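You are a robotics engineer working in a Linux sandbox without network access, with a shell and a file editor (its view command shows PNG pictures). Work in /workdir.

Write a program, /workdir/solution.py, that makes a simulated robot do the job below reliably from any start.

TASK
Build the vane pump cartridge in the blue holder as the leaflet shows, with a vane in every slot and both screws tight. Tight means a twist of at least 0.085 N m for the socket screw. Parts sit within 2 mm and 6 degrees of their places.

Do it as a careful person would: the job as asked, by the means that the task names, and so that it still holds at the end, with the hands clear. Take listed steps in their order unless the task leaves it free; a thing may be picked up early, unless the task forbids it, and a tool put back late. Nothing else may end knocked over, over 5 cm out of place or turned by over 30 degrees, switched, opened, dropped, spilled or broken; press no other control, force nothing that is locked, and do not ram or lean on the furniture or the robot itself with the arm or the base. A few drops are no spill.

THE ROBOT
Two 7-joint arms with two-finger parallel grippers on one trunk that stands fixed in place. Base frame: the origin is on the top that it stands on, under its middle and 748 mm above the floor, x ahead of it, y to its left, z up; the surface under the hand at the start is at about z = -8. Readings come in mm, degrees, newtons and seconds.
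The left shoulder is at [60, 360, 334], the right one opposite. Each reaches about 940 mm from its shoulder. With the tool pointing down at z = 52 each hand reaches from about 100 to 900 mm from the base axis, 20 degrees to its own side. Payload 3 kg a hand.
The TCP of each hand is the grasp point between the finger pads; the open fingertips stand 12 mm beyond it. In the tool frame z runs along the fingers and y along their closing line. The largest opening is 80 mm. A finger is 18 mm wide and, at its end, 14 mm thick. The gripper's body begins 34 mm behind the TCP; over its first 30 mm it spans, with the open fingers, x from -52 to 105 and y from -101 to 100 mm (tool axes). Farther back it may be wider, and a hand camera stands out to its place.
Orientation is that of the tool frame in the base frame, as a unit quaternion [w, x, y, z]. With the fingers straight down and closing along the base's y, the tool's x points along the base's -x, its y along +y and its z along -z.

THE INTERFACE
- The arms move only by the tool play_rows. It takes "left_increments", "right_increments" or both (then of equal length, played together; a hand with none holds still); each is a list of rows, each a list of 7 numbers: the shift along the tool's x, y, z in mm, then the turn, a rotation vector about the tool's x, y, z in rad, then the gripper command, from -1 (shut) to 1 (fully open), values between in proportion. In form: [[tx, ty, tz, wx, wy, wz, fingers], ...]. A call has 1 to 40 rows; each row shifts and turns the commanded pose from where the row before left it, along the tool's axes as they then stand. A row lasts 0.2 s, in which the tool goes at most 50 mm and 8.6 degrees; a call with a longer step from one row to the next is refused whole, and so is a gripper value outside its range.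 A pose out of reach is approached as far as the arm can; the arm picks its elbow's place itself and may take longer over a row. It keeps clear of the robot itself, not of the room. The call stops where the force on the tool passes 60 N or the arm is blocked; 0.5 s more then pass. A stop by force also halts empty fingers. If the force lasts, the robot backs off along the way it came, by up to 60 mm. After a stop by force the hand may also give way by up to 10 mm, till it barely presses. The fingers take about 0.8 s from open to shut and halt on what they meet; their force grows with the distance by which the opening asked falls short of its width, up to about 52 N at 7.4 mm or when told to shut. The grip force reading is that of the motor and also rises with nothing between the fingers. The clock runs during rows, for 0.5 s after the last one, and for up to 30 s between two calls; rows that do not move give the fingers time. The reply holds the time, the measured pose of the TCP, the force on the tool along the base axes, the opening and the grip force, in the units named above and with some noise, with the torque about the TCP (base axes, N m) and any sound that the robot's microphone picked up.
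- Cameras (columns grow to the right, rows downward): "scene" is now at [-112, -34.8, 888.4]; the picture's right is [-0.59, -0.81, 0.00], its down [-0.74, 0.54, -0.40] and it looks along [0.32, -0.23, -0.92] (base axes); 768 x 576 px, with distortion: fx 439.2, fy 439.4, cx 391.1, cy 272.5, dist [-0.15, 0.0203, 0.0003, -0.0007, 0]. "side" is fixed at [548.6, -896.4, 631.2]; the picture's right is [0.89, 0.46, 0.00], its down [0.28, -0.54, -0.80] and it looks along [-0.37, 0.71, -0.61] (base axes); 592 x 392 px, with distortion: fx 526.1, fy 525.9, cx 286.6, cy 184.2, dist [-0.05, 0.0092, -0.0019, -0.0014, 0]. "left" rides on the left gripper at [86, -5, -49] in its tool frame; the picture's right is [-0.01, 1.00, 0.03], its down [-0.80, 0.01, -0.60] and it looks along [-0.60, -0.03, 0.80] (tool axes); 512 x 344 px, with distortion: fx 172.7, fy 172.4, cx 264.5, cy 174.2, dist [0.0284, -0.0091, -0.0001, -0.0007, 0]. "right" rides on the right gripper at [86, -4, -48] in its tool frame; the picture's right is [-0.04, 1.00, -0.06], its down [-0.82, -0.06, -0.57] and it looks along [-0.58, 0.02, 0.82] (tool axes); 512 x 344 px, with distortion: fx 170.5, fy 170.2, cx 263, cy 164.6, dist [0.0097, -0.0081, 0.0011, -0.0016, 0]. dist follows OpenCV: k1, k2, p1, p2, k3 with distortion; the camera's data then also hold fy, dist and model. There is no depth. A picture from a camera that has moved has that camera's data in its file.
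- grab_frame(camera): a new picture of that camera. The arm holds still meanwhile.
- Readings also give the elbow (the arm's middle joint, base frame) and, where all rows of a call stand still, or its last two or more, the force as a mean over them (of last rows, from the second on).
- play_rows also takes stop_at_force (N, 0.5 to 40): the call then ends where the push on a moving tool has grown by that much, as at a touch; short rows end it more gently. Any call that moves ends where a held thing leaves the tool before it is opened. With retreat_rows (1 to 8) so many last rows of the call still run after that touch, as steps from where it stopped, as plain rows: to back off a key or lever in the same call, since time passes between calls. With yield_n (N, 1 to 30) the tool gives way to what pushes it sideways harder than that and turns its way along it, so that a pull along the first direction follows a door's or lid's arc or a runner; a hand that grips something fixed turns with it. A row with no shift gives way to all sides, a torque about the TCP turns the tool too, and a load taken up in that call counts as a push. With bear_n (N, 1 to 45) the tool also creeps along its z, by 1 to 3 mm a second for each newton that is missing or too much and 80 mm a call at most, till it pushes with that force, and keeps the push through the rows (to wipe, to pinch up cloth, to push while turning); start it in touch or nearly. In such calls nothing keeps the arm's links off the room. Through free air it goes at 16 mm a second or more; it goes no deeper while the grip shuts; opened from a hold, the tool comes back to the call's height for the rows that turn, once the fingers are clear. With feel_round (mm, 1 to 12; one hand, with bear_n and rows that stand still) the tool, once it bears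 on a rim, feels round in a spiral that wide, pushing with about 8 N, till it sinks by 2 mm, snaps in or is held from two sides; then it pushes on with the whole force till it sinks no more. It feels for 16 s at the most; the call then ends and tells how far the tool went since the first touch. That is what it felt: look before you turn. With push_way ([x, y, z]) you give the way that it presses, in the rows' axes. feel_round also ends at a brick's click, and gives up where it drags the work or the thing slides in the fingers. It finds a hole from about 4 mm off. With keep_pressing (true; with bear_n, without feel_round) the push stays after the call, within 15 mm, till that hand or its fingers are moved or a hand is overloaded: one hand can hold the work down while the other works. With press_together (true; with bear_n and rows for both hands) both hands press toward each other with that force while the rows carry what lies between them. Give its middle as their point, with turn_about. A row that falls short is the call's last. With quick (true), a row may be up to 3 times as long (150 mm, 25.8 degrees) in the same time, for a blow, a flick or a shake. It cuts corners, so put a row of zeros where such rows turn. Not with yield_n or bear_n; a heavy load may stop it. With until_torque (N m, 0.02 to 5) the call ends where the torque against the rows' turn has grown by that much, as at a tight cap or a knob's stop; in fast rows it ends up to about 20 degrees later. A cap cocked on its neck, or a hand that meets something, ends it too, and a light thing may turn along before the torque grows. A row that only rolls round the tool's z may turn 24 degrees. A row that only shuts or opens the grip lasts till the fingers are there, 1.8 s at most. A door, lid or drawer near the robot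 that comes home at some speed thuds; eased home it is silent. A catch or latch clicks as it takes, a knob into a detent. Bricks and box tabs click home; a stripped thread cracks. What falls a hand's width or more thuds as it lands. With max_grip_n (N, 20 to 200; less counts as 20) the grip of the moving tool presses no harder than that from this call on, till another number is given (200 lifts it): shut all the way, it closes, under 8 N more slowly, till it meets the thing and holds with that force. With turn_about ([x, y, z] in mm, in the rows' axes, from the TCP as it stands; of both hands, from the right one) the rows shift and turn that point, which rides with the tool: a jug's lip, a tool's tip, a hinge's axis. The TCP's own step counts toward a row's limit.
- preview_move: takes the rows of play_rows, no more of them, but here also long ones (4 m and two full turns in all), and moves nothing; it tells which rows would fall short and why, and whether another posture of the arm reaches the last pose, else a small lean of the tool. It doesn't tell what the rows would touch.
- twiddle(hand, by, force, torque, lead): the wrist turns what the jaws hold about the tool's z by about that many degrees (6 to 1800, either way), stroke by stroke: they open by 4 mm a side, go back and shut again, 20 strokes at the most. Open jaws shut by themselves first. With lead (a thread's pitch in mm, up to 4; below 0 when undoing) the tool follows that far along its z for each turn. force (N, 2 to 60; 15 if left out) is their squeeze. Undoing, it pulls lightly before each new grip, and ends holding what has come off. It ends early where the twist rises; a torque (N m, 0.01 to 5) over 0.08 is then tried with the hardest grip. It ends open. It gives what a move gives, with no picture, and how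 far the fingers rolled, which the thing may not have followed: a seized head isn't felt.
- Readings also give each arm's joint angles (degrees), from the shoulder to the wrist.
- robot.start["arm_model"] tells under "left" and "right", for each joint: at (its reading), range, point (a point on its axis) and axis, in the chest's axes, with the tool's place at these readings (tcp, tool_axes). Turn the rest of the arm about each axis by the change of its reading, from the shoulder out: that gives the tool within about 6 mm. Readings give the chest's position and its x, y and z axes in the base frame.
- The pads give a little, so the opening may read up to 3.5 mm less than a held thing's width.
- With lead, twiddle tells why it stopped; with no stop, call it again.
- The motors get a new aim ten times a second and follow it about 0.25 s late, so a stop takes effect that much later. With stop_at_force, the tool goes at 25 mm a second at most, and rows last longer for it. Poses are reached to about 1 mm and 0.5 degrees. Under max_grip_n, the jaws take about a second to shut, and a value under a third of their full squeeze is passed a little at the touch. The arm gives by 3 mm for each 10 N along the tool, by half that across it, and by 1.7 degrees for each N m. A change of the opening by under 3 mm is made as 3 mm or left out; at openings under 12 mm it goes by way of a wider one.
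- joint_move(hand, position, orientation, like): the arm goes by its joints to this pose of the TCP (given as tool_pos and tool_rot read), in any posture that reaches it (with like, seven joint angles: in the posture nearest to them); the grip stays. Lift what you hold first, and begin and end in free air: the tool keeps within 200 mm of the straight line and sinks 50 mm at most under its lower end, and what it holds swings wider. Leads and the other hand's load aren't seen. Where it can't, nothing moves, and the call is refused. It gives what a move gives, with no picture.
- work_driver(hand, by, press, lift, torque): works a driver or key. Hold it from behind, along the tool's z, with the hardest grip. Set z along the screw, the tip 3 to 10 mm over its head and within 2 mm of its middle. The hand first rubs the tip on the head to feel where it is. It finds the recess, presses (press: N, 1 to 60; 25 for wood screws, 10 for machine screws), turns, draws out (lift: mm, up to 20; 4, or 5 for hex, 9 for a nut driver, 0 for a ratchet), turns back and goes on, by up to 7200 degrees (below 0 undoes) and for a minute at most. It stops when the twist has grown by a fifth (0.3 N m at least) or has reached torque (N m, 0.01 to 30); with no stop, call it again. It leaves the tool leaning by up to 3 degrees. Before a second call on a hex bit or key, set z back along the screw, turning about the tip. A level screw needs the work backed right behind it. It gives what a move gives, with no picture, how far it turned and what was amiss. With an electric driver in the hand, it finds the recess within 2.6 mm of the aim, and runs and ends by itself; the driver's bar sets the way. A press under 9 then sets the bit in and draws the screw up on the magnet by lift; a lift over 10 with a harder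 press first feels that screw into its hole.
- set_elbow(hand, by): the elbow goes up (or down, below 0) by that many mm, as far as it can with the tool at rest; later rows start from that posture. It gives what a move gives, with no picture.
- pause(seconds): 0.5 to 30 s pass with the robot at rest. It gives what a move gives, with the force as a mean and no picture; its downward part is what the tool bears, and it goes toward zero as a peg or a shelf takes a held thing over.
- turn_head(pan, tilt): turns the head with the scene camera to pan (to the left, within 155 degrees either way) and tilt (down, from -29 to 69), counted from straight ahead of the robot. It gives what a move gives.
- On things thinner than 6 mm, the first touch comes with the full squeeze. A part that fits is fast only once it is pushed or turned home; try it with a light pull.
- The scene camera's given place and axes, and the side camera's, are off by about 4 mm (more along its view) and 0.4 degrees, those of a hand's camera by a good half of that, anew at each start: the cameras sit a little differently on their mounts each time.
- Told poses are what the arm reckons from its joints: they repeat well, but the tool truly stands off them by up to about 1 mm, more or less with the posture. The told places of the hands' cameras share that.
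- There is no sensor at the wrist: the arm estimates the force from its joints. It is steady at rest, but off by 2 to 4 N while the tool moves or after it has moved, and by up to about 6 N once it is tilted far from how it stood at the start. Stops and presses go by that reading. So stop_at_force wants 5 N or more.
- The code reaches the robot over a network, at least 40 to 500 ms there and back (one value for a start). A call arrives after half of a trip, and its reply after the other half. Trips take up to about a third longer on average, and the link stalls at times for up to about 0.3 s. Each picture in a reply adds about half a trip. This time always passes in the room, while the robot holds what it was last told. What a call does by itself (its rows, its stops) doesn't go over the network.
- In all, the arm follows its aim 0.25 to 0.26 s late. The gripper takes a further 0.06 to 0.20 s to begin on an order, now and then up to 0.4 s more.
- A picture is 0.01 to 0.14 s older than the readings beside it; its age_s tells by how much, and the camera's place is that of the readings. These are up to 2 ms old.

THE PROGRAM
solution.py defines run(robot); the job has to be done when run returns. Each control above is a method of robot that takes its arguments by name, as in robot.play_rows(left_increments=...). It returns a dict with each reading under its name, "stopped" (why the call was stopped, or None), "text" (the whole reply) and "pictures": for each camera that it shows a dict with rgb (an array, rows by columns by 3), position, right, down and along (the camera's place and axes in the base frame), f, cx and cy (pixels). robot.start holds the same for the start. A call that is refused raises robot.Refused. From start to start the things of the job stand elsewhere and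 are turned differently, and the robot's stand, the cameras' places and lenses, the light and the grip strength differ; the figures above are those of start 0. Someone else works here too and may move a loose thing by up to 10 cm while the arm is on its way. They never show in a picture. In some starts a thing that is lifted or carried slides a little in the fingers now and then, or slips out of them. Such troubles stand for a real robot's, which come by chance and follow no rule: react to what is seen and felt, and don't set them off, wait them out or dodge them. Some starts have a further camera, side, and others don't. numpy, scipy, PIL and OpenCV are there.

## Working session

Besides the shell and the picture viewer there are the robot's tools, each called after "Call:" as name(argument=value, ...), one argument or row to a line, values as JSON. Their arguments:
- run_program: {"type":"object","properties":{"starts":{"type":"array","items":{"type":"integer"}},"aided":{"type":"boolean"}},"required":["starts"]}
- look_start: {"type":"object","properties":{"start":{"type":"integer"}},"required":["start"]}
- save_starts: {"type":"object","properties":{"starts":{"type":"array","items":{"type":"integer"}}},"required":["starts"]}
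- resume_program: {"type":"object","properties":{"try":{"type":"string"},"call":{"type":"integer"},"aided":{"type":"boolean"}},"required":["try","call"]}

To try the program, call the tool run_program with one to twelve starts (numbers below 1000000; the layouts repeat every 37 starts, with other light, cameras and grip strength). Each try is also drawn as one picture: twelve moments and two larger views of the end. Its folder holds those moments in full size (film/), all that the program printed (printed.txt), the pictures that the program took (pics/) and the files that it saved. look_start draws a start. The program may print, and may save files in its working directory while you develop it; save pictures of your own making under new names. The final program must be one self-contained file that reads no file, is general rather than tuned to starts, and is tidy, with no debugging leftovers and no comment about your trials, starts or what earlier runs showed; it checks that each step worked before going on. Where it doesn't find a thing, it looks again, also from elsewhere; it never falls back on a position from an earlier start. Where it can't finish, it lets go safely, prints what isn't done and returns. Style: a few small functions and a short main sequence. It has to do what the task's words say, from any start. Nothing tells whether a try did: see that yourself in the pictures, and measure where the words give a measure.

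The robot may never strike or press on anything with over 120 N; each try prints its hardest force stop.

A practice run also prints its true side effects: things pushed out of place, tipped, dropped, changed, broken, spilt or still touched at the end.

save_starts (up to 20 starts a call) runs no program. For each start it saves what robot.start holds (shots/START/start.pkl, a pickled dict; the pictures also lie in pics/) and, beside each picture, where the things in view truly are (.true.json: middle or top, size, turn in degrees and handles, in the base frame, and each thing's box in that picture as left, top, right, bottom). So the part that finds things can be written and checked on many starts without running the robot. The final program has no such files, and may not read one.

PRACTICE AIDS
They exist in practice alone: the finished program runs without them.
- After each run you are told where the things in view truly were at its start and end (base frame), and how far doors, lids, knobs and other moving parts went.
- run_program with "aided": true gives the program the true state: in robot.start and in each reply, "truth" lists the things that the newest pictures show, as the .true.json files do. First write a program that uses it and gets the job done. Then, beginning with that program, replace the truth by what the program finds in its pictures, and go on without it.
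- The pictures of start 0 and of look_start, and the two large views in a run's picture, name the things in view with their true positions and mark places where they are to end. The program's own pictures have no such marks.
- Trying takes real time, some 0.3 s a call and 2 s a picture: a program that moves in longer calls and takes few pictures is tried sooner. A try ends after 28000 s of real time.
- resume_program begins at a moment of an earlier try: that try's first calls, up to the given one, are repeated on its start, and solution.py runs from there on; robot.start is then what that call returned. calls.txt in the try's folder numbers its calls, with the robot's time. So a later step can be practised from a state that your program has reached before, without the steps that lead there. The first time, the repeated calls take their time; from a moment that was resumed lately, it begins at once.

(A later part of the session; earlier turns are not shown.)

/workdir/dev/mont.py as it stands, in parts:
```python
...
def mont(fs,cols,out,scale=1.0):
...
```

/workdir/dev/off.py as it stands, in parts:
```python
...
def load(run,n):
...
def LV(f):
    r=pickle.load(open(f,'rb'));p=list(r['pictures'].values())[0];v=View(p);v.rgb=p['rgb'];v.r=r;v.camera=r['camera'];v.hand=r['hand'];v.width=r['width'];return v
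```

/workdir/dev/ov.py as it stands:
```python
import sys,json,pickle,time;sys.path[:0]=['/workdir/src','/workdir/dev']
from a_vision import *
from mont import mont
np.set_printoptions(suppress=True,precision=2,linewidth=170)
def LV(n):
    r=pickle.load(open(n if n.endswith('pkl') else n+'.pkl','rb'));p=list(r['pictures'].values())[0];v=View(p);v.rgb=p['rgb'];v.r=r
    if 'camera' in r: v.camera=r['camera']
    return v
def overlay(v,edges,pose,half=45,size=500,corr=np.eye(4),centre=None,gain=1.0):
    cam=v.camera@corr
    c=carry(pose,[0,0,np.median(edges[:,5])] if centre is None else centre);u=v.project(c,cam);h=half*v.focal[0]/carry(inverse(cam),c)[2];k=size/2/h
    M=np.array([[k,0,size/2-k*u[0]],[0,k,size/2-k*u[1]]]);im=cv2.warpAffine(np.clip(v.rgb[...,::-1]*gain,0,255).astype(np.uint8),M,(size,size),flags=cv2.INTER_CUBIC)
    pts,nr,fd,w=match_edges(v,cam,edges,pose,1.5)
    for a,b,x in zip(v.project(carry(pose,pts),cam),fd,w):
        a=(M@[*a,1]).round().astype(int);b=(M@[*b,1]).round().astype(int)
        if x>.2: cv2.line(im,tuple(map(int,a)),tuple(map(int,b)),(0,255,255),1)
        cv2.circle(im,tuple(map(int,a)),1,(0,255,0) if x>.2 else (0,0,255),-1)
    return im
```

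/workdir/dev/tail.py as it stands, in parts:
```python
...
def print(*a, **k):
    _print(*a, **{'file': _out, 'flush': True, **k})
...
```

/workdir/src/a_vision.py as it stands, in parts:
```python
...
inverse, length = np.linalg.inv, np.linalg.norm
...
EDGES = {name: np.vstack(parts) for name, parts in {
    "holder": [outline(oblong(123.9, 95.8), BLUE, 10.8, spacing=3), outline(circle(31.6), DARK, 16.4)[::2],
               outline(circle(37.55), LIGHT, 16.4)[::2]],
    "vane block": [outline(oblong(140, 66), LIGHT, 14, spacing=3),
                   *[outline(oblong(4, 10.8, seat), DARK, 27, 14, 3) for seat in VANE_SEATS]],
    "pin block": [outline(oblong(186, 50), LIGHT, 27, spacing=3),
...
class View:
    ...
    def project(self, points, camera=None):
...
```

```bash
cd /workdir && cat dev/tail.py dev/mk.sh dev/st.sh dev/sum.sh dev/off.py dev/x1.py dev/sim.py dev/simall.sh
```

```text
# ================= dev only
import pickle, time, sys, traceback
np.set_printoptions(suppress=True, precision=1, linewidth=200)
_run = run
FUSE = []; DROPS = {}; RNG = np.random.default_rng(0)
_grasp = Arm.grasp
def _grasp2(self, thing, *a):
    _grasp(self, thing, *a)
    FUSE.clear()
    name = next(k for k, t in _B[0].things.items() if t is thing)
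    if name in DROPS and not any(f.name == 'slide_block' for f in traceback.extract_stack()): FUSE.append(DROPS.pop(name))
Arm.grasp = _grasp2
class _R:
    def __init__(s, r):
        s._r = r; s.start = r.start; s.Refused = r.Refused; s.n = 0; s.log = open('log.txt', 'w'); s.truth = None
    def __getattr__(s, k):
        f = getattr(s._r, k)
        def g(**a):
            s.n += 1
            key = next((x for x in a if x.endswith('increments')), None); drop = False
            if k == 'play_rows' and FUSE and _B and getattr(_B[0], key.split('_')[0]).load:
                if len(a) > 1: FUSE.clear()
                elif FUSE[0] < len(a[key]):
                    w = getattr(_B[0], key.split('_')[0]).width; i = FUSE.pop(); drop = True
                    a[key] = [row[:6] + [min(1, (w + 14) / 40 - 1) if j >= i else row[6]] for j, row in enumerate((a[key] + [[0] * 7] * 3)[:i + 3])]
                else: FUSE[0] -= len(a[key])
            r = f(**a)
            if drop: r['stopped'] = 'the held thing left the tool (forced)'
            h = 'left' if 'left_increments' in a or a.get('hand') == 'left' else 'right'
            o = {x: (len(y) if x.endswith('increments') else y) for x, y in a.items()}
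            extra = {x: y for x, y in r.items() if not x.startswith(('left_', 'right_', 'chest', 'head', 'pictures', 'text', 'clock', 'truth', 'left joints', 'right joints')) and y is not None}
            print(s.n, r.get('clock'), k, o, *[r.get(h + x, '') for x in ('_tool_pos', '_force', '_width', '_joint angles')], extra, r['text'][:300] if k == 'preview_move' else '', file=s.log, flush=True)
            if 'feel_round' in a or k in ('work_driver', 'twiddle'): print('  #%d' % s.n, k, (r['stopped'] or '')[-110:][:60], r.get('turned'))
            if r.get('heard'): print('  #%d HEARD' % s.n, r['heard'])
            if r.get('truth'): s.truth = r['truth']
            s.last = r
            return r
        return g
_look = Arm.look
def _look2(self):
    v = _look(self)
    r = self.robot
    pickle.dump(dict(r.last, camera=v.camera, hand=self.pose, width=self.width, things={k: t.pose for k, t in _B[0].things.items()}), open('v%04d.pkl' % r.n, 'wb'))
    print('#%d' % r.n, end='')
    return v
Arm.look = _look2
_B = []
_init = Bench.__init__
def _init2(self, robot):
    if STATE:
        self.robot = robot
        for n in ('left', 'right'):
            a = Arm.__new__(Arm); a.robot = robot; a.name = n; setattr(self, n, a)
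    else:
        _init(self, robot)
    _B.append(self)
Bench.__init__ = _init2
def run(robot):
    t = time.process_time()
    r = _R(robot)
    try:
        _run(r)
    except Exception:
        print("EXC", " < ".join(f.name + ":%d" % f.lineno for f in traceback.extract_tb(sys.exc_info()[2])[::-1]), repr(sys.exc_info()[1]))
    print('calls', r.n, 'cpu', round(time.process_time() - t))

STATE = None
def mark_state(b, thing):
    r = b.robot
    names = {id(t): k for k, t in [*b.things.items(), ('left', b.left), ('right', b.right)]}
    arms = {a.name: {k: names.get(id(v)) if k == 'load' else v for k, v in vars(a).items() if k != 'robot'} for a in (b.left, b.right)}
    pickle.dump(dict(arms=arms, bench={k: v for k, v in vars(b).items() if k not in ('robot', 'left', 'right', 'things', 'dead_ends')},
                     things={k: dict({x: y for x, y in vars(t).items() if x != 'store'}, parent=names.get(id(t.parent))) for k, t in b.things.items()}), open('s%04d.pkl' % r.n, 'wb'))
    if r.truth and thing:
        c = thing.pose[:3, 3]; key = thing.kind.split()[0]
        t = min([t for t in r.truth if key in t['name']] or [None], key=lambda t: t and length(t['centre'][:2] - c[:2]))
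        if t: print(' TRUE', r.n, np.array(t['centre'][:2]) - c[:2], round(t['foot_top_z'][0] - c[2], 1), t['tilt'])
def restore(b):
    if not STATE: return False
    d = pickle.loads(STATE)
    vars(b).update(d['bench'], dead_ends=[])
    b.things = {k: Thing(t['kind'], t['seat']) for k, t in d['things'].items()}
    stock(b.things)
    for a in (b.left, b.right): vars(a).update(d['arms'][a.name]); a.load = b.things.get(a.load)
    for k, t in d['things'].items(): vars(b.things[k]).update(t, parent=dict(b.things, left=b.left, right=b.right).get(t['parent']))
    b.robot.n = STATE_N
    return True
_print = print
_out = open('out.txt', 'w')
def print(*a, **k):
    _print(*a, **{'file': _out, 'flush': True, **k})
def in_hand(b, thing):
    r = b.robot
    if r.truth:
        c = carry(thing.pose, [0, 0, SHAPES[thing.kind][:, 2].max() / 2]); key = thing.kind.split()[0]
        t = min([t for t in r.truth if key in t['name']] or [None], key=lambda t: t and length(t['centre'] - c))
        if t: print(' INHAND', (np.array(t['centre']) - c) @ thing.parent.pose[:3, :3], t['tilt'])
def fallen(b, thing):
    r = b.robot
    mark_state(b, None)
    print('FALLEN', thing.kind, r.n, numbers(thing.pose)[:4].round(), 'holder', numbers(b.things['holder'].pose)[:4].round())
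    if r.truth:
        c = thing.pose[:3, 3]; key = thing.kind.split()[0]
        t = min([t for t in r.truth if key in t['name']] or [None], key=lambda t: t and length(t['centre'][:2] - c[:2]) - t['tilt'])
        if t: print(' FALLEN at', np.array(t['centre']) - [0, 0, b.table], 'tilt', t['tilt'])
#!/bin/bash
cd /workdir; cat src/[a-z]_*.py > solution.py; [ "$1" = final ] || cat dev/tail.py $1 >> solution.py; python3 -c "import ast;ast.parse(open('solution.py').read())"; wc -l solution.py
#!/bin/bash
# st.sh RUN N : embed saved state for resuming
cd /workdir; python3 -c "
import glob
f=glob.glob('runs/$1*/s%04d.pkl'%$2)[0]
open('solution.py','a').write('\nSTATE=%r\nSTATE_N=$2\n'%open(f,'rb').read())"
#!/bin/bash
for d in /workdir/runs/$1*; do echo "== ${d##*/} $(tail -1 $d/out.txt)"; grep -E "${2:-trying|EXC|FALLEN|HEARD|not done|roomy \[[^]]*[1-9]}" $d/out.txt | sed -E 's/ +/ /g;s/([0-9]\.[0-9])[0-9]+/\1/g;s/trying again: //' | cut -c1-${3:-160} | uniq -c | sed -E 's/^ *1 //;s/^ *([0-9]+) /\1x /' | head -${4:-14}; done
# offline: load src + a saved state
import glob,pickle,sys,json,time
exec(''.join(open(f).read() for f in sorted(glob.glob('/workdir/src/[a-z]_*.py'))))
np.set_printoptions(suppress=True,precision=1,linewidth=170)
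class Mock:
    Refused=RuntimeError
    def __init__(s,n): s.start=pickle.load(open(f'/workdir/shots/{n%37}/start.pkl','rb'))
def load(run,n):
    f=glob.glob(f'/workdir/runs/{run}*/s{n:04d}.pkl')[0]
    b=Bench(Mock(int(f.split('start')[1].split('/')[0])));d=pickle.load(open(f,'rb'))
    vars(b).update(d['bench'])
    for a in (b.left,b.right): vars(a).update(d['arms'][a.name])
    b.things={k:Thing(t['kind'],t['seat']) for k,t in d['things'].items()}
    stock(b.things)
    for k,t in d['things'].items(): vars(b.things[k]).update(t,parent=dict(b.things,left=b.left,right=b.right).get(t['parent']))
    return b
TN={'port plate':'notched port plate','pressure plate':'hubbed pressure plate','cam ring':'cam ring','rotor':'slotted rotor'}
def layout(n):
    b=Bench(Mock(n));lf,found=pickle.load(open(f'/workdir/shots/{n}/coarse.pkl','rb'));T=json.load(open(f'/workdir/shots/{n}/all.json'))
    b.table=z=[t for t in T if t['name']=='cam ring'][0]['foot_top_z'][0]
    if lf:
        leaflet,width=lf;b.leaflet_foot=leaflet;b.leaflet = carry(leaflet, [width * ([u, 0, 0] + v * LEAFLET_UP) for u in np.linspace(-0.52, 0.52, 22) for v in np.linspace(0, 1.03, 16)])
    th=b.things
    for k,P in found.items(): th[k]=Thing(k,at_height(P,z))
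    for k,v in TN.items():
        t=[t for t in T if t['name']==v][0];th[k].seat=frame(*t['centre'][:2],z,t['yaw'])
    V=[t for t in T if t['name']=='vane']
    if len(V)==8: th['vane block'].seat=frame(*np.mean([t['centre'][:2] for t in V],0),z,V[0]['yaw']-90)
    D=np.mean([t['centre'][:2] for t in T if t['name']=='dowel pin'],0);S=np.mean([t['centre'][:2] for t in T if t['name']=='socket screw'],0)
    u=unit(S-D)
    if (th['pin block'].seat[:2,0]@u)<0: th['pin block'].seat=th['pin block'].seat@frame(yaw=180)
    stock(th)
    return b
def LV(f):
    r=pickle.load(open(f,'rb'));p=list(r['pictures'].values())[0];v=View(p);v.rgb=p['rgb'];v.r=r;v.camera=r['camera'];v.hand=r['hand'];v.width=r['width'];return v
def recover(bench, thing):
    n = bench.robot.n
    look_round(bench, [*thing.pose[:2, 3], bench.table], 115)
    print('SET', n, bench.robot.n, thing.kind)
    fallen(bench, thing)
def _run(robot):
    b = Bench(robot); rng = np.random.default_rng(int(abs(robot.start['left_tool_pos'][0]) * 10))
    find_everything(b); mark_state(b, None); T = b.things
    def put(name, parent, seats, *heights):
        persist(b, install, T[name], Target(T[parent], seats, heights))
    for k in T:
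        if k[:4] in ('vane', 'scre', 'key', 'pres') or k == 'dowel 2': DROPS[k] = int(rng.integers(2, 15))
    put("port plate", "holder", [frame(z=12)], 60, 44, 11, 0)
    for name in ("dowel 1", "dowel 2"):
        put(name, "port plate", turns([frame(*hole) for hole in DOWEL_HOLES], 15), 62, 14, 12)
    put("rotor", "holder", turns([frame(z=26)], 90), 48, 30, 0)
    put("cam ring", "port plate", turns([frame(z=14)], 180), 48, 32, 0)
    slots = turns([frame(*polar(14.2, angle), 0, angle) for angle in SLOT_ANGLES], 180)
    names = sorted((f'vane {i}' for i in range(1, 9)), key=lambda k: Planner(b, T[k]).transfer(T[k].pose, Target(T['rotor'], slots, (48, 24, 21))).cost)
    for k in names[:4]: put(k, 'rotor', slots, 48, 24, 21)
    if rng.random() < 0.6: del DROPS['pressure plate']
    put("pressure plate", "cam ring", turns([frame(z=24)], 180), 24, 8, 0)
    for name in ("screw 2", "screw 1"):
        put(name, "cam ring", turns([frame(*hole, -9) for hole in SCREW_HOLES], 15), 75, 45, 11)
    DROPS['key'] = int(rng.integers(3, 11))
    put('key', 'cam ring', turns([frame(*SCREW_HOLES[0], 42)], 15), 26, 20, 13)
# offline dry run of build() with perfect arms and vision
from off import *
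import off,traceback,io,contextlib
G=vars(off)
import os
if 'FLIP' in os.environ: Bench.postures=(lambda f:lambda s:f(s)[:2])(Bench.postures)
def dry(n,verbose=False):
    b=layout(n);st={'routes':0}
    class R:
        def set_elbow(s,**k): return None
        def work_driver(s,**k): return dict(stopped='twist',turned=0)
    b.robot=R()
    def move(s,*path,**k):
        s.pose=path[-1].copy();s.width=s.hold if s.load else s.opening;return True
    def grasp(s,thing,width):
        s.width=width;s.opening=0;seat=inverse(s.pose)@thing.pose;s.load,s.hold,thing.parent,thing.seat=thing,width,s,seat
    def tp(s,pose,like): s.pose=pose;print('FLIP')
    Arm.move=move;Arm.grasp=grasp;Arm.reaches=lambda s,p:True;Arm.take_posture=tp;Arm.look=lambda s:None
    note=Arm.note;Arm.note=lambda s,r:r
    G.update(locate=lambda v,n,g:g,refresh=lambda v,t:1,which_plate=lambda v,p:'port plate',in_hand=lambda *a:0,mark_state=lambda *a:0,fit=lambda v,e,p,f:(p,1),survey=lambda *a:0)
    for a in (b.left,b.right): a.park();a.joints=[0]*7
    o=io.StringIO();t=time.time()
    with contextlib.redirect_stdout(o):
        try: build(b)
        except Trouble as e: print('FAIL',e)
        except Exception: print('FAIL',traceback.format_exc()[-600:].replace('\n',' '))
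    Arm.note=note
    L=o.getvalue().splitlines()
    if verbose: print('\n'.join(l for l in L if l[0]!=' '))
    seq=''.join(('!'+l.split()[1][:2] if l.endswith('inf False') else 'L' if 'left' in l else 'F' if 'True' in l else 'R') if l.startswith('plan') else '~' if l=='FLIP' else '' for l in L)
    print(n,f'{time.time()-t:.0f}s',seq,'max',max((float(l.split('(')[0].split()[-1]),l.split()[1]) for l in L if l.startswith('plan') and 'inf' not in l),*dict.fromkeys(l for l in L if l.startswith(('FAIL','trying')) or l.startswith('roomy') and any(c in l.split(']')[0] for c in '123456789')),flush=True)
if __name__=='__main__':
    for n in map(int,sys.argv[1:]): dry(n,len(sys.argv)==2)
#!/bin/bash
cd /workdir/dev
OMP_NUM_THREADS=1 timeout 560 python3 sim.py $(seq 0 18) | cut -c1-170 > /tmp/sim_a.txt &
OMP_NUM_THREADS=1 timeout 560 python3 sim.py $(seq 19 36) | cut -c1-170 > /tmp/sim_b.txt; wait; cat /tmp/sim_a.txt /tmp/sim_b.txt | grep -E "${1:-.}"
```

```bash
cd /workdir && ls runs | tail -40; for d in runs/038_*; do echo $d; grep -E "^SET|FALLEN" $d/out.txt | cut -c1-200; done
```

```text
016_start9
017_start16
017_start56
018_start16
019_start16
020_start16
021_start16
022_start16
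023_start16
024_start16
025_start16
026_start16
027_start16
028_start16
029_start16
030_start16
031_start16
032_start13
032_start18
032_start2
033_start18
034_start18
035_start18
036_start18
037_start11
037_start13
037_start18
037_start2
038_start0
038_start12
038_start17
038_start21
038_start22
038_start26
038_start30
038_start32
038_start33
038_start34
038_start4
038_start9
runs/038_start0
FALLEN dowel 156 [ 250. -215.   65.   41.] holder [ 275. -218.   -9.  -50.]
 FALLEN at [ 178.  -229.     2.5] tilt 90
runs/038_start12
FALLEN dowel 119 [ 362. -148.   89.  -23.] holder [ 309. -151.   -5.  -39.]
 FALLEN at [ 401.  -127.     3.1] tilt 90
FALLEN rotor 144 [ 201. -267.   35.  -31.] holder [ 309. -151.   -5.  -39.]
 FALLEN at [ 201.  -267.    12.1] tilt 0
runs/038_start17
FALLEN dowel 126 [283. -82.  70. -33.] holder [212. -55.  -4. -49.]
 FALLEN at [ 295.  -100.     2.9] tilt 90
runs/038_start21
FALLEN dowel 116 [289. -40.  66.   5.] holder [281. -41.  -9. -84.]
 FALLEN at [399.  -14.    2.7] tilt 90
FALLEN vane 206 [ 232. -144.   65. -166.] holder [281. -41.  -9. -84.]
 FALLEN at [ 197.  -168.     1.7] tilt 90
FALLEN vane 228 [ 254.  -55.   66. -152.] holder [281. -41.  -9. -84.]
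 FALLEN at [247.  -73.   13.7] tilt 90
FALLEN vane 250 [ 265. -163.   65. -136.] holder [281. -41.  -9. -84.]
 FALLEN at [ 257.  -205.    15.7] tilt 90
FALLEN vane 272 [ 239. -136.   66. -169.] holder [281. -41.  -9. -84.]
 FALLEN at [ 219.  -182.    15.7] tilt 90
FALLEN pressure plate 294 [356.  -8.  65. -69.] holder [281. -41.  -9. -84.]
 FALLEN at [406.   38.   13.7] tilt 0
FALLEN screw 321 [301. -39.  84.   5.] holder [281. -41.  -9. -84.]
 FALLEN at [369.  -51.    3.7] tilt 87
FALLEN screw 352 [284. -65.  83.   6.] holder [280. -41.  -9. -84.]
 FALLEN at [369.  -51.    3.7] tilt 87
FALLEN key 376 [ 352. -185.   85.   36.] holder [280. -41.  -9. -84.]
runs/038_start22
runs/038_start26
runs/038_start30
FALLEN dowel 120 [ 234. -100.   66.   32.] holder [229. -79.  -8. -88.]
 FALLEN at [ 255.  -144.    11.8] tilt 62
FALLEN vane 188 [ 185. -127.   66. -154.] holder [228. -79.  -8. -88.]
 FALLEN at [ 170.  -135.    11.8] tilt 1
FALLEN vane 210 [ 161. -123.   66. -162.] holder [228. -79.  -8. -88.]
 FALLEN at [ 162.  -117.     0.8] tilt 90
runs/038_start32
FALLEN dowel 133 [ 218. -176.   84.  -45.] holder [ 290. -177.  -10.  -44.]
 FALLEN at [ 173.  -199.     3.4] tilt 90
FALLEN vane 220 [ 312. -120.   63.   68.] holder [ 290. -176.  -10.  -44.]
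 FALLEN at [365.  -76.    2.4] tilt 90
FALLEN vane 254 [ 342. -210.   84.   96.] holder [ 290. -176.  -10.  -44.]
 FALLEN at [ 351.  -270.     2.4] tilt 90
FALLEN vane 290 [ 345. -152.   64.   23.] holder [ 290. -176.  -10.  -44.]
 FALLEN at [ 364.  -209.     2.4] tilt 90
FALLEN vane 312 [ 357. -180.   62.   26.] holder [ 290. -176.  -10.  -44.]
 FALLEN at [ 364.  -209.     2.4] tilt 90
FALLEN screw 363 [ 473. -258.   35.   24.] holder [ 290. -177.  -10.  -44.]
 FALLEN at [ 473.  -258.    31.4] tilt 0
FALLEN screw 388 [ 307. -195.   82.   31.] holder [ 290. -177.  -10.  -44.]
 FALLEN at [ 375.  -355.     4.4] tilt 87
FALLEN key 415 [ 339. -165.   83.   45.] holder [ 290. -177.  -10.  -44.]
runs/038_start33
runs/038_start34
FALLEN dowel 177 [ 485. -252.   40.   82.] holder [ 322. -198.   -4.  -40.]
 FALLEN at [ 487.  -251.    29.2] tilt 0
FALLEN rotor 215 [ 255. -174.   88. -114.] holder [ 322. -198.   -4.  -40.]
 FALLEN at [ 244.  -148.    13.2] tilt 0
FALLEN vane 264 [ 266. -219.  137.   81.] holder [ 322. -198.   -4.  -40.]
 FALLEN at [ 244.  -265.     2.2] tilt 90
FALLEN vane 286 [ 270. -217.  136.   81.] holder [ 322. -198.   -4.  -40.]
 FALLEN at [ 285.  -243.     2.2] tilt 90
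FALLEN vane 313 [ 415. -283.  136.   30.] holder [ 322. -198.   -4.  -40.]
 FALLEN at [ 437.  -317.     2.2] tilt 90
FALLEN vane 335 [ 392. -246.  137.   32.] holder [ 322. -198.   -4.  -40.]
 FALLEN at [ 421.  -273.     2.2] tilt 90
FALLEN pressure plate 377 [ 281. -289.   56.   59.] holder [ 322. -198.   -4.  -40.]
 FALLEN at [ 272.  -292.    14.2] tilt 0
FALLEN screw 402 [ 551. -260.   39.   82.] holder [ 322. -198.   -4.  -40.]
 FALLEN at [ 554.  -260.    31.2] tilt 0
FALLEN screw 425 [ 426. -203.   88.  110.] holder [ 322. -198.   -4.  -40.]
 FALLEN at [ 422.  -198.     5.2] tilt 87
FALLEN key 447 [ 489. -211.   90.   58.] holder [ 322. -198.   -4.  -40.]
runs/038_start4
FALLEN dowel 81 [ 386. -129.   40.  -30.] holder [221.   2.  -4. -84.]
 FALLEN at [ 385.  -129.    28.7] tilt 0
FALLEN dowel 104 [ 340. -107.   70.  -20.] holder [221.   2.  -4. -84.]
 FALLEN at [ 352.  -152.    29.7] tilt 90
FALLEN vane 190 [ 199. -105.   71. -150.] holder [222.   2.  -4. -84.]
 FALLEN at [199.  -72.    1.7] tilt 90
FALLEN vane 213 [ 202. -126.   71. -150.] holder [222.   2.  -4. -84.]
 FALLEN at [ 177.  -166.    19.7] tilt 90
FALLEN vane 236 [ 179. -107.   71. -150.] holder [222.   2.  -4. -84.]
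 FALLEN at [199.  -72.    1.7] tilt 90
runs/038_start9
FALLEN dowel 126 [ 323. -195.   88.   -2.] holder [ 317. -195.   -5.  -38.]
 FALLEN at [ 390.  -216.    11.5] tilt 113
FALLEN vane 246 [ 446. -314.   68.   79.] holder [ 315. -196.   -5.  -39.]
 FALLEN at [ 455.  -303.    18.5] tilt 6
FALLEN vane 268 [ 406. -202.   68.   43.] holder [ 315. -196.   -5.  -39.]
 FALLEN at [ 412.  -268.     2.5] tilt 90
FALLEN vane 290 [ 368. -168.   69.   28.] holder [ 315. -196.   -5.  -39.]
 FALLEN at [ 370.  -144.     2.5] tilt 90
FALLEN screw 343 [ 491. -205.   87.   70.] holder [ 314. -194.   -5.  -39.]
 FALLEN at [ 505.  -199.    31.5] tilt 1
FALLEN screw 366 [ 479. -181.   39.   55.] holder [ 314. -194.   -5.  -39.]
 FALLEN at [ 478.  -180.    31.5] tilt 0
FALLEN key 394 [ 517. -211.   89.   55.] holder [ 314. -194.   -5.  -39.]
 FALLEN at [ 545.  -226.    48.5] tilt 3
```

```bash
cd /workdir && grep -h -o "SET.*" runs/038_start21/out.txt; ls runs/038_start21/*.pkl | xargs -n1 basename | tr '\n' ' '; ls runs/038_start21/pics | head; cat dev/vw.py dev/mont.py
```

```text
SET 104 116 dowel
SET 193 206 vane
SET 216 228 vane
SET 238 250 vane
SET 260 272 vane
SET 282 294 pressure plate
SET 309 321 screw
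SET 339 352 screw
SET 362 376 key
s0033.pkl s0060.pkl s0094.pkl s0116.pkl s0154.pkl s0179.pkl s0206.pkl s0228.pkl s0250.pkl s0272.pkl s0294.pkl s0321.pkl s0352.pkl s0376.pkl v0009.pkl v0013.pkl v0017.pkl v0025.pkl v0029.pkl v0033.pkl v0036.pkl v0044.pkl v0060.pkl v0063.pkl v0071.pkl v0097.pkl v0107.pkl v0110.pkl v0113.pkl v0116.pkl v0119.pkl v0135.pkl v0144.pkl v0154.pkl v0158.pkl v0166.pkl v0179.pkl v0186.pkl v0196.pkl v0199.pkl v0203.pkl v0206.pkl v0209.pkl v0219.pkl v0222.pkl v0225.pkl v0228.pkl v0231.pkl v0241.pkl v0244.pkl v0247.pkl v0250.pkl v0253.pkl v0263.pkl v0266.pkl v0269.pkl v0272.pkl v0275.pkl v0285.pkl v0288.pkl v0291.pkl v0294.pkl v0302.pkl v0312.pkl v0315.pkl v0318.pkl v0321.pkl v0329.pkl v0337.pkl v0342.pkl v0345.pkl v0348.pkl v0352.pkl v0355.pkl v0365.pkl v0368.pkl v0372.pkl v0376.pkl 000_left.json
000_left.png
000_right.json
000_right.png
000_scene.json
000_scene.png
000_side.json
000_side.png
005_scene.json
005_scene.png
from ov import *
d=sys.argv[1];import glob
d=glob.glob(f'/workdir/runs/{int(d):03d}_*')[0]
ims=[]
for n in sys.argv[2:]:
    v=LV(f'{d}/v{int(n):04d}');im=v.rgb[...,::-1].copy();h,w=im.shape[:2];im=im[:h*3//4,w//2-h*3//8:w//2+h*3//8];im=cv2.resize(im,(400,400),interpolation=cv2.INTER_CUBIC);cv2.putText(im,n,(3,20),0,.6,(0,255,255),2);ims.append(im)
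mont(ims,4,'/workdir/out/m.png')
import cv2,numpy as np,sys
def mont(fs,cols,out,scale=1.0):
    ims=[cv2.imread(f) if isinstance(f,str) else f for f in fs]
    ims=[cv2.resize(i,None,fx=scale,fy=scale,interpolation=cv2.INTER_AREA if scale<1 else cv2.INTER_CUBIC) for i in ims]
    h=max(i.shape[0] for i in ims);w=max(i.shape[1] for i in ims)
    rows=(len(ims)+cols-1)//cols
    M=np.zeros((rows*h,cols*w,3),np.uint8)
    for k,i in enumerate(ims):
        if i.ndim==2:i=cv2.cvtColor(i,cv2.COLOR_GRAY2BGR)
        M[k//cols*h:k//cols*h+i.shape[0],k%cols*w:k%cols*w+i.shape[1]]=i
    cv2.imwrite(out,M)
if __name__=='__main__':
    mont(sys.argv[4:],int(sys.argv[2]),sys.argv[1],float(sys.argv[3]))
```

```bash
cd /workdir && cat > dev/vw.py <<'E'
import sys,glob,pickle,cv2
from mont import mont
d=glob.glob(f'/workdir/runs/{sys.argv[1]}')[0]
ims=[]
for n in sys.argv[2:]:
    r=pickle.load(open(f'{d}/v{int(n):04d}.pkl','rb'));im=list(r['pictures'].values())[0]['rgb'][...,::-1].copy();cv2.putText(im,n,(3,20),0,.6,(0,255,255),2);ims.append(im)
mont(ims,2 if len(ims)<5 else 3,'/workdir/out/m.png')
E
cd dev; python3 vw.py 038_start21 365 368 372 376; cd ..; ls runs/038_start21/pics | grep scene
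```

```text
000_scene.json
000_scene.png
005_scene.json
005_scene.png
```

View /workdir/out/m.png

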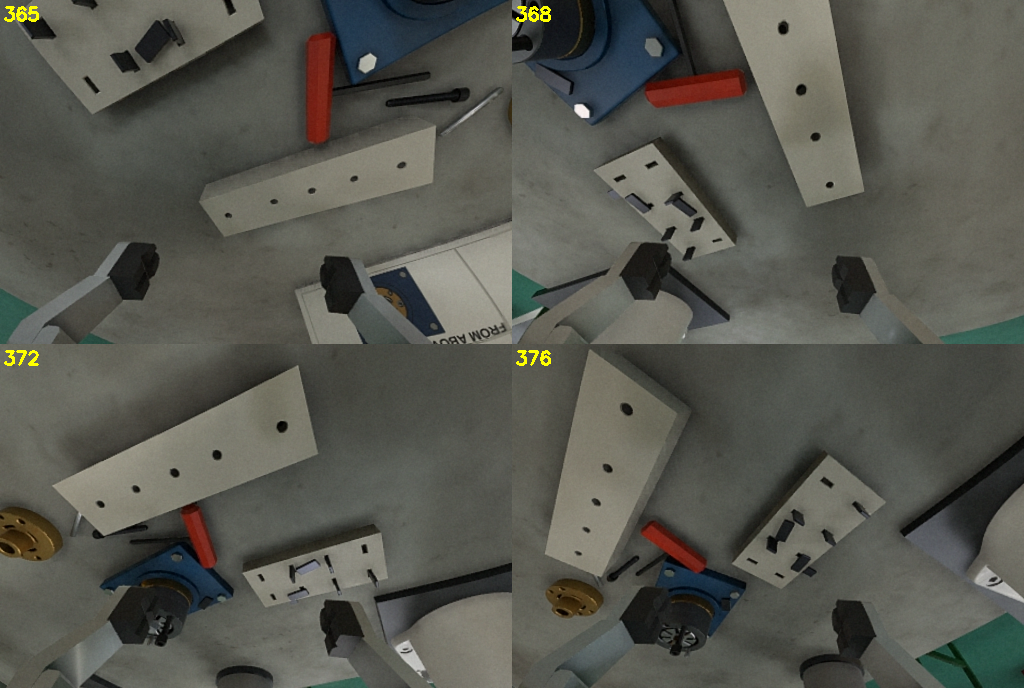

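View /workdir/runs/038_start21/pics/005_scene.png

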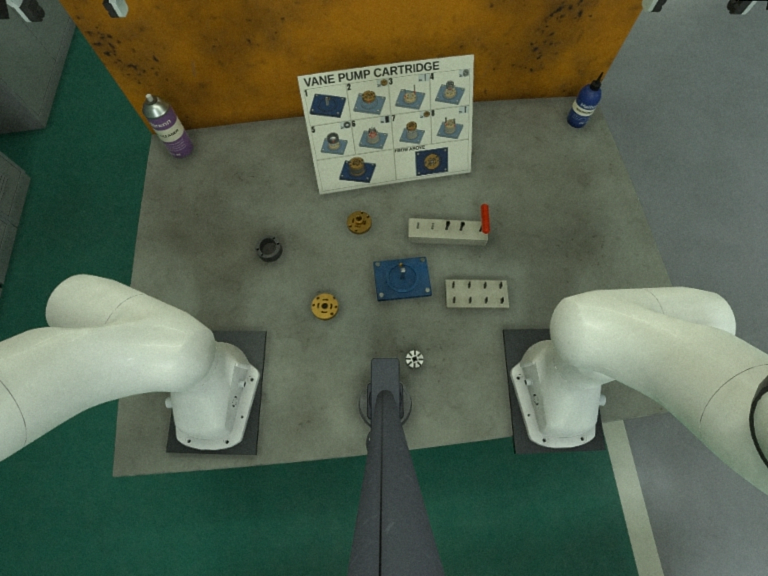

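```bash
cd /workdir && python3 -c "
import pickle
r=pickle.load(open('runs/038_start21/v0365.pkl','rb'))
for t in r['truth']: print({k:v for k,v in t.items() if k!='box'})
" | cut -c1-330; for d in runs/038_*; do echo $d $(grep -h -o "SET.*" $d/out.txt | sed 's/SET//' | tr '\n' ';'); done
```

```text
{'name': 'notched port plate', 'centre': [281.0, -42.0, 11.0], 'size': [60.0, 59.0, 14.0], 'yaw': -84.0, 'tilt': 0, 'foot_top_z': [4.0, 18.0]}
{'name': 'slotted rotor', 'centre': [281.0, -41.0, 29.0], 'size': [37.0, 37.0, 24.0], 'yaw': -84.0, 'tilt': 0, 'foot_top_z': [18.0, 41.0]}
{'name': 'cam ring', 'centre': [281.0, -41.0, 30.0], 'size': [60.0, 60.0, 24.0], 'yaw': -84.0, 'tilt': 0, 'foot_top_z': [18.0, 42.0]}
{'name': 'hubbed pressure plate', 'centre': [406.0, 38.0, 5.0], 'size': [60.0, 60.0, 26.0], 'yaw': -60.0, 'tilt': 0, 'foot_top_z': [-8.0, 18.0]}
{'name': 'vane', 'centre': [219.0, -182.0, 7.0], 'size': [10.0, 3.0, 24.0], 'yaw': -174.0, 'tilt': 90, 'foot_top_z': [6.0, 9.0]}
{'name': 'vane', 'centre': [222.0, -225.0, 8.0], 'size': [10.0, 3.0, 24.0], 'yaw': 179.0, 'tilt': 0, 'foot_top_z': [-3.0, 20.0]}
{'name': 'vane', 'centre': [222.0, -261.0, 8.0], 'size': [10.0, 3.0, 24.0], 'yaw': 179.0, 'tilt': 0, 'foot_top_z': [-3.0, 20.0]}
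{'name': 'vane', 'centre': [259.0, -189.0, 8.0], 'size': [10.0, 3.0, 24.0], 'yaw': 179.0, 'tilt': 7, 'foot_top_z': [-4.0, 20.0]}
{'name': 'vane', 'centre': [258.0, -226.0, 8.0], 'size': [10.0, 3.0, 24.0], 'yaw': 179.0, 'tilt': 0, 'foot_top_z': [-3.0, 20.0]}
{'name': 'vane', 'centre': [257.0, -205.0, 7.0], 'size': [10.0, 3.0, 24.0], 'yaw': -167.0, 'tilt': 90, 'foot_top_z': [6.0, 9.0]}
{'name': 'dowel pin', 'centre': [262.0, -25.0, 27.0], 'size': [5.0, 5.0, 46.0], 'yaw': -128.0, 'tilt': 0, 'foot_top_z': [4.0, 50.0]}
{'name': 'dowel pin', 'centre': [395.0, -20.0, -6.0], 'size': [5.0, 5.0, 46.0], 'yaw': 28.0, 'tilt': 90, 'foot_top_z': [-10.0, -3.0]}
{'name': 'socket screw', 'centre': [284.0, -66.0, 40.0], 'size': [10.0, 10.0, 51.0], 'yaw': 165.0, 'tilt': 0, 'foot_top_z': [14.0, 65.0]}
{'name': 'socket screw', 'centre': [369.0, -51.0, -5.0], 'size': [10.0, 10.0, 51.0], 'yaw': -29.0, 'tilt': 87, 'foot_top_z': [-12.0, 3.0]}
{'name': 'pin block', 'centre': [399.0, -153.0, 5.0], 'size': [186.0, 50.0, 27.0], 'yaw': -93.0, 'tilt': 0, 'foot_top_z': [-8.0, 19.0]}
{'name': 't-handle hex key', 'centre': [342.0, -88.0, -3.0], 'size': [72.0, 17.0, 84.0], 'yaw': 163.0, 'tilt': 85, 'foot_top_z': [-14.0, 9.0]}
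runs/038_start0 144 156 dowel;
runs/038_start12 107 119 dowel; 131 144 rotor;
runs/038_start17 113 126 dowel;
runs/038_start21 104 116 dowel; 193 206 vane; 216 228 vane; 238 250 vane; 260 272 vane; 282 294 pressure plate; 309 321 screw; 339 352 screw; 362 376 key;
runs/038_start22
runs/038_start26
runs/038_start30 108 120 dowel; 176 188 vane; 198 210 vane;
runs/038_start32 120 133 dowel; 208 220 vane; 230 254 vane; 278 290 vane; 300 312 vane; 350 363 screw; 376 388 screw; 403 415 key;
runs/038_start33
runs/038_start34 161 177 dowel; 202 215 rotor; 252 264 vane; 274 286 vane; 301 313 vane; 323 335 vane; 363 377 pressure plate; 389 402 screw; 413 425 screw; 435 447 key;
runs/038_start4 69 81 dowel; 92 104 dowel; 178 190 vane; 201 213 vane; 224 236 vane;
runs/038_start9 113 126 dowel; 234 246 vane; 256 268 vane; 278 290 vane; 329 343 screw; 352 366 screw; 382 394 key;
```

```bash
cd /workdir/dev && cat > ds.py <<'E'
from off import *
import re
def sets(run='038'):
    for d in sorted(glob.glob(f'/workdir/runs/{run}_*')):
        for m in re.finditer(r'SET (\d+) (\d+) (.*)',open(d+'/out.txt').read()):
            a,b,kind=int(m[1]),int(m[2]),m[3]
            vs=[LV(f) for f in sorted(glob.glob(d+'/v*.pkl')) if a<int(f[-8:-4])<=b]
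            T={}
            for v in vs:
                for t in v.r.get('truth') or []:
                    if kind.split()[0] in t['name'] and 'block' not in t['name'] and (t['tilt']>15 or kind in EDGES): T[tuple(np.round(np.array(t['centre'])/8))]=t
            yield d.split('/')[-1],b,kind,vs,list(T.values())
if __name__=='__main__':
    from mont import mont
    ims=[];seen=[]
    for run,n,kind,vs,T in sets():
        if kind in EDGES: continue
        for t in T:
            c=np.array(t['centre'])
            if any(r==run and length(c-o)<9 for r,o in seen): continue
            seen.append((run,c));row=[]
            h=45 if kind!='vane' else 28
            if kind=='key':h=70
            g=np.stack(np.meshgrid(np.linspace(-h,h,80),np.linspace(h,-h,80),[0]),-1)[:,:,0]+c
            for v in vs:
                p=v.project(g).astype(np.float32);row.append(cv2.remap(v.rgb[...,::-1],p[...,0],p[...,1],cv2.INTER_CUBIC))
            im=np.hstack(row+[row[0][:,:6]*0+255]);cv2.putText(im,f'{run[9:]}:{n}',(2,10),0,.4,(0,255,255),1);ims.append(im)
    mont(ims,4,'/workdir/out/m.png');print(len(ims))
E
python3 ds.py
```

```text
30
```

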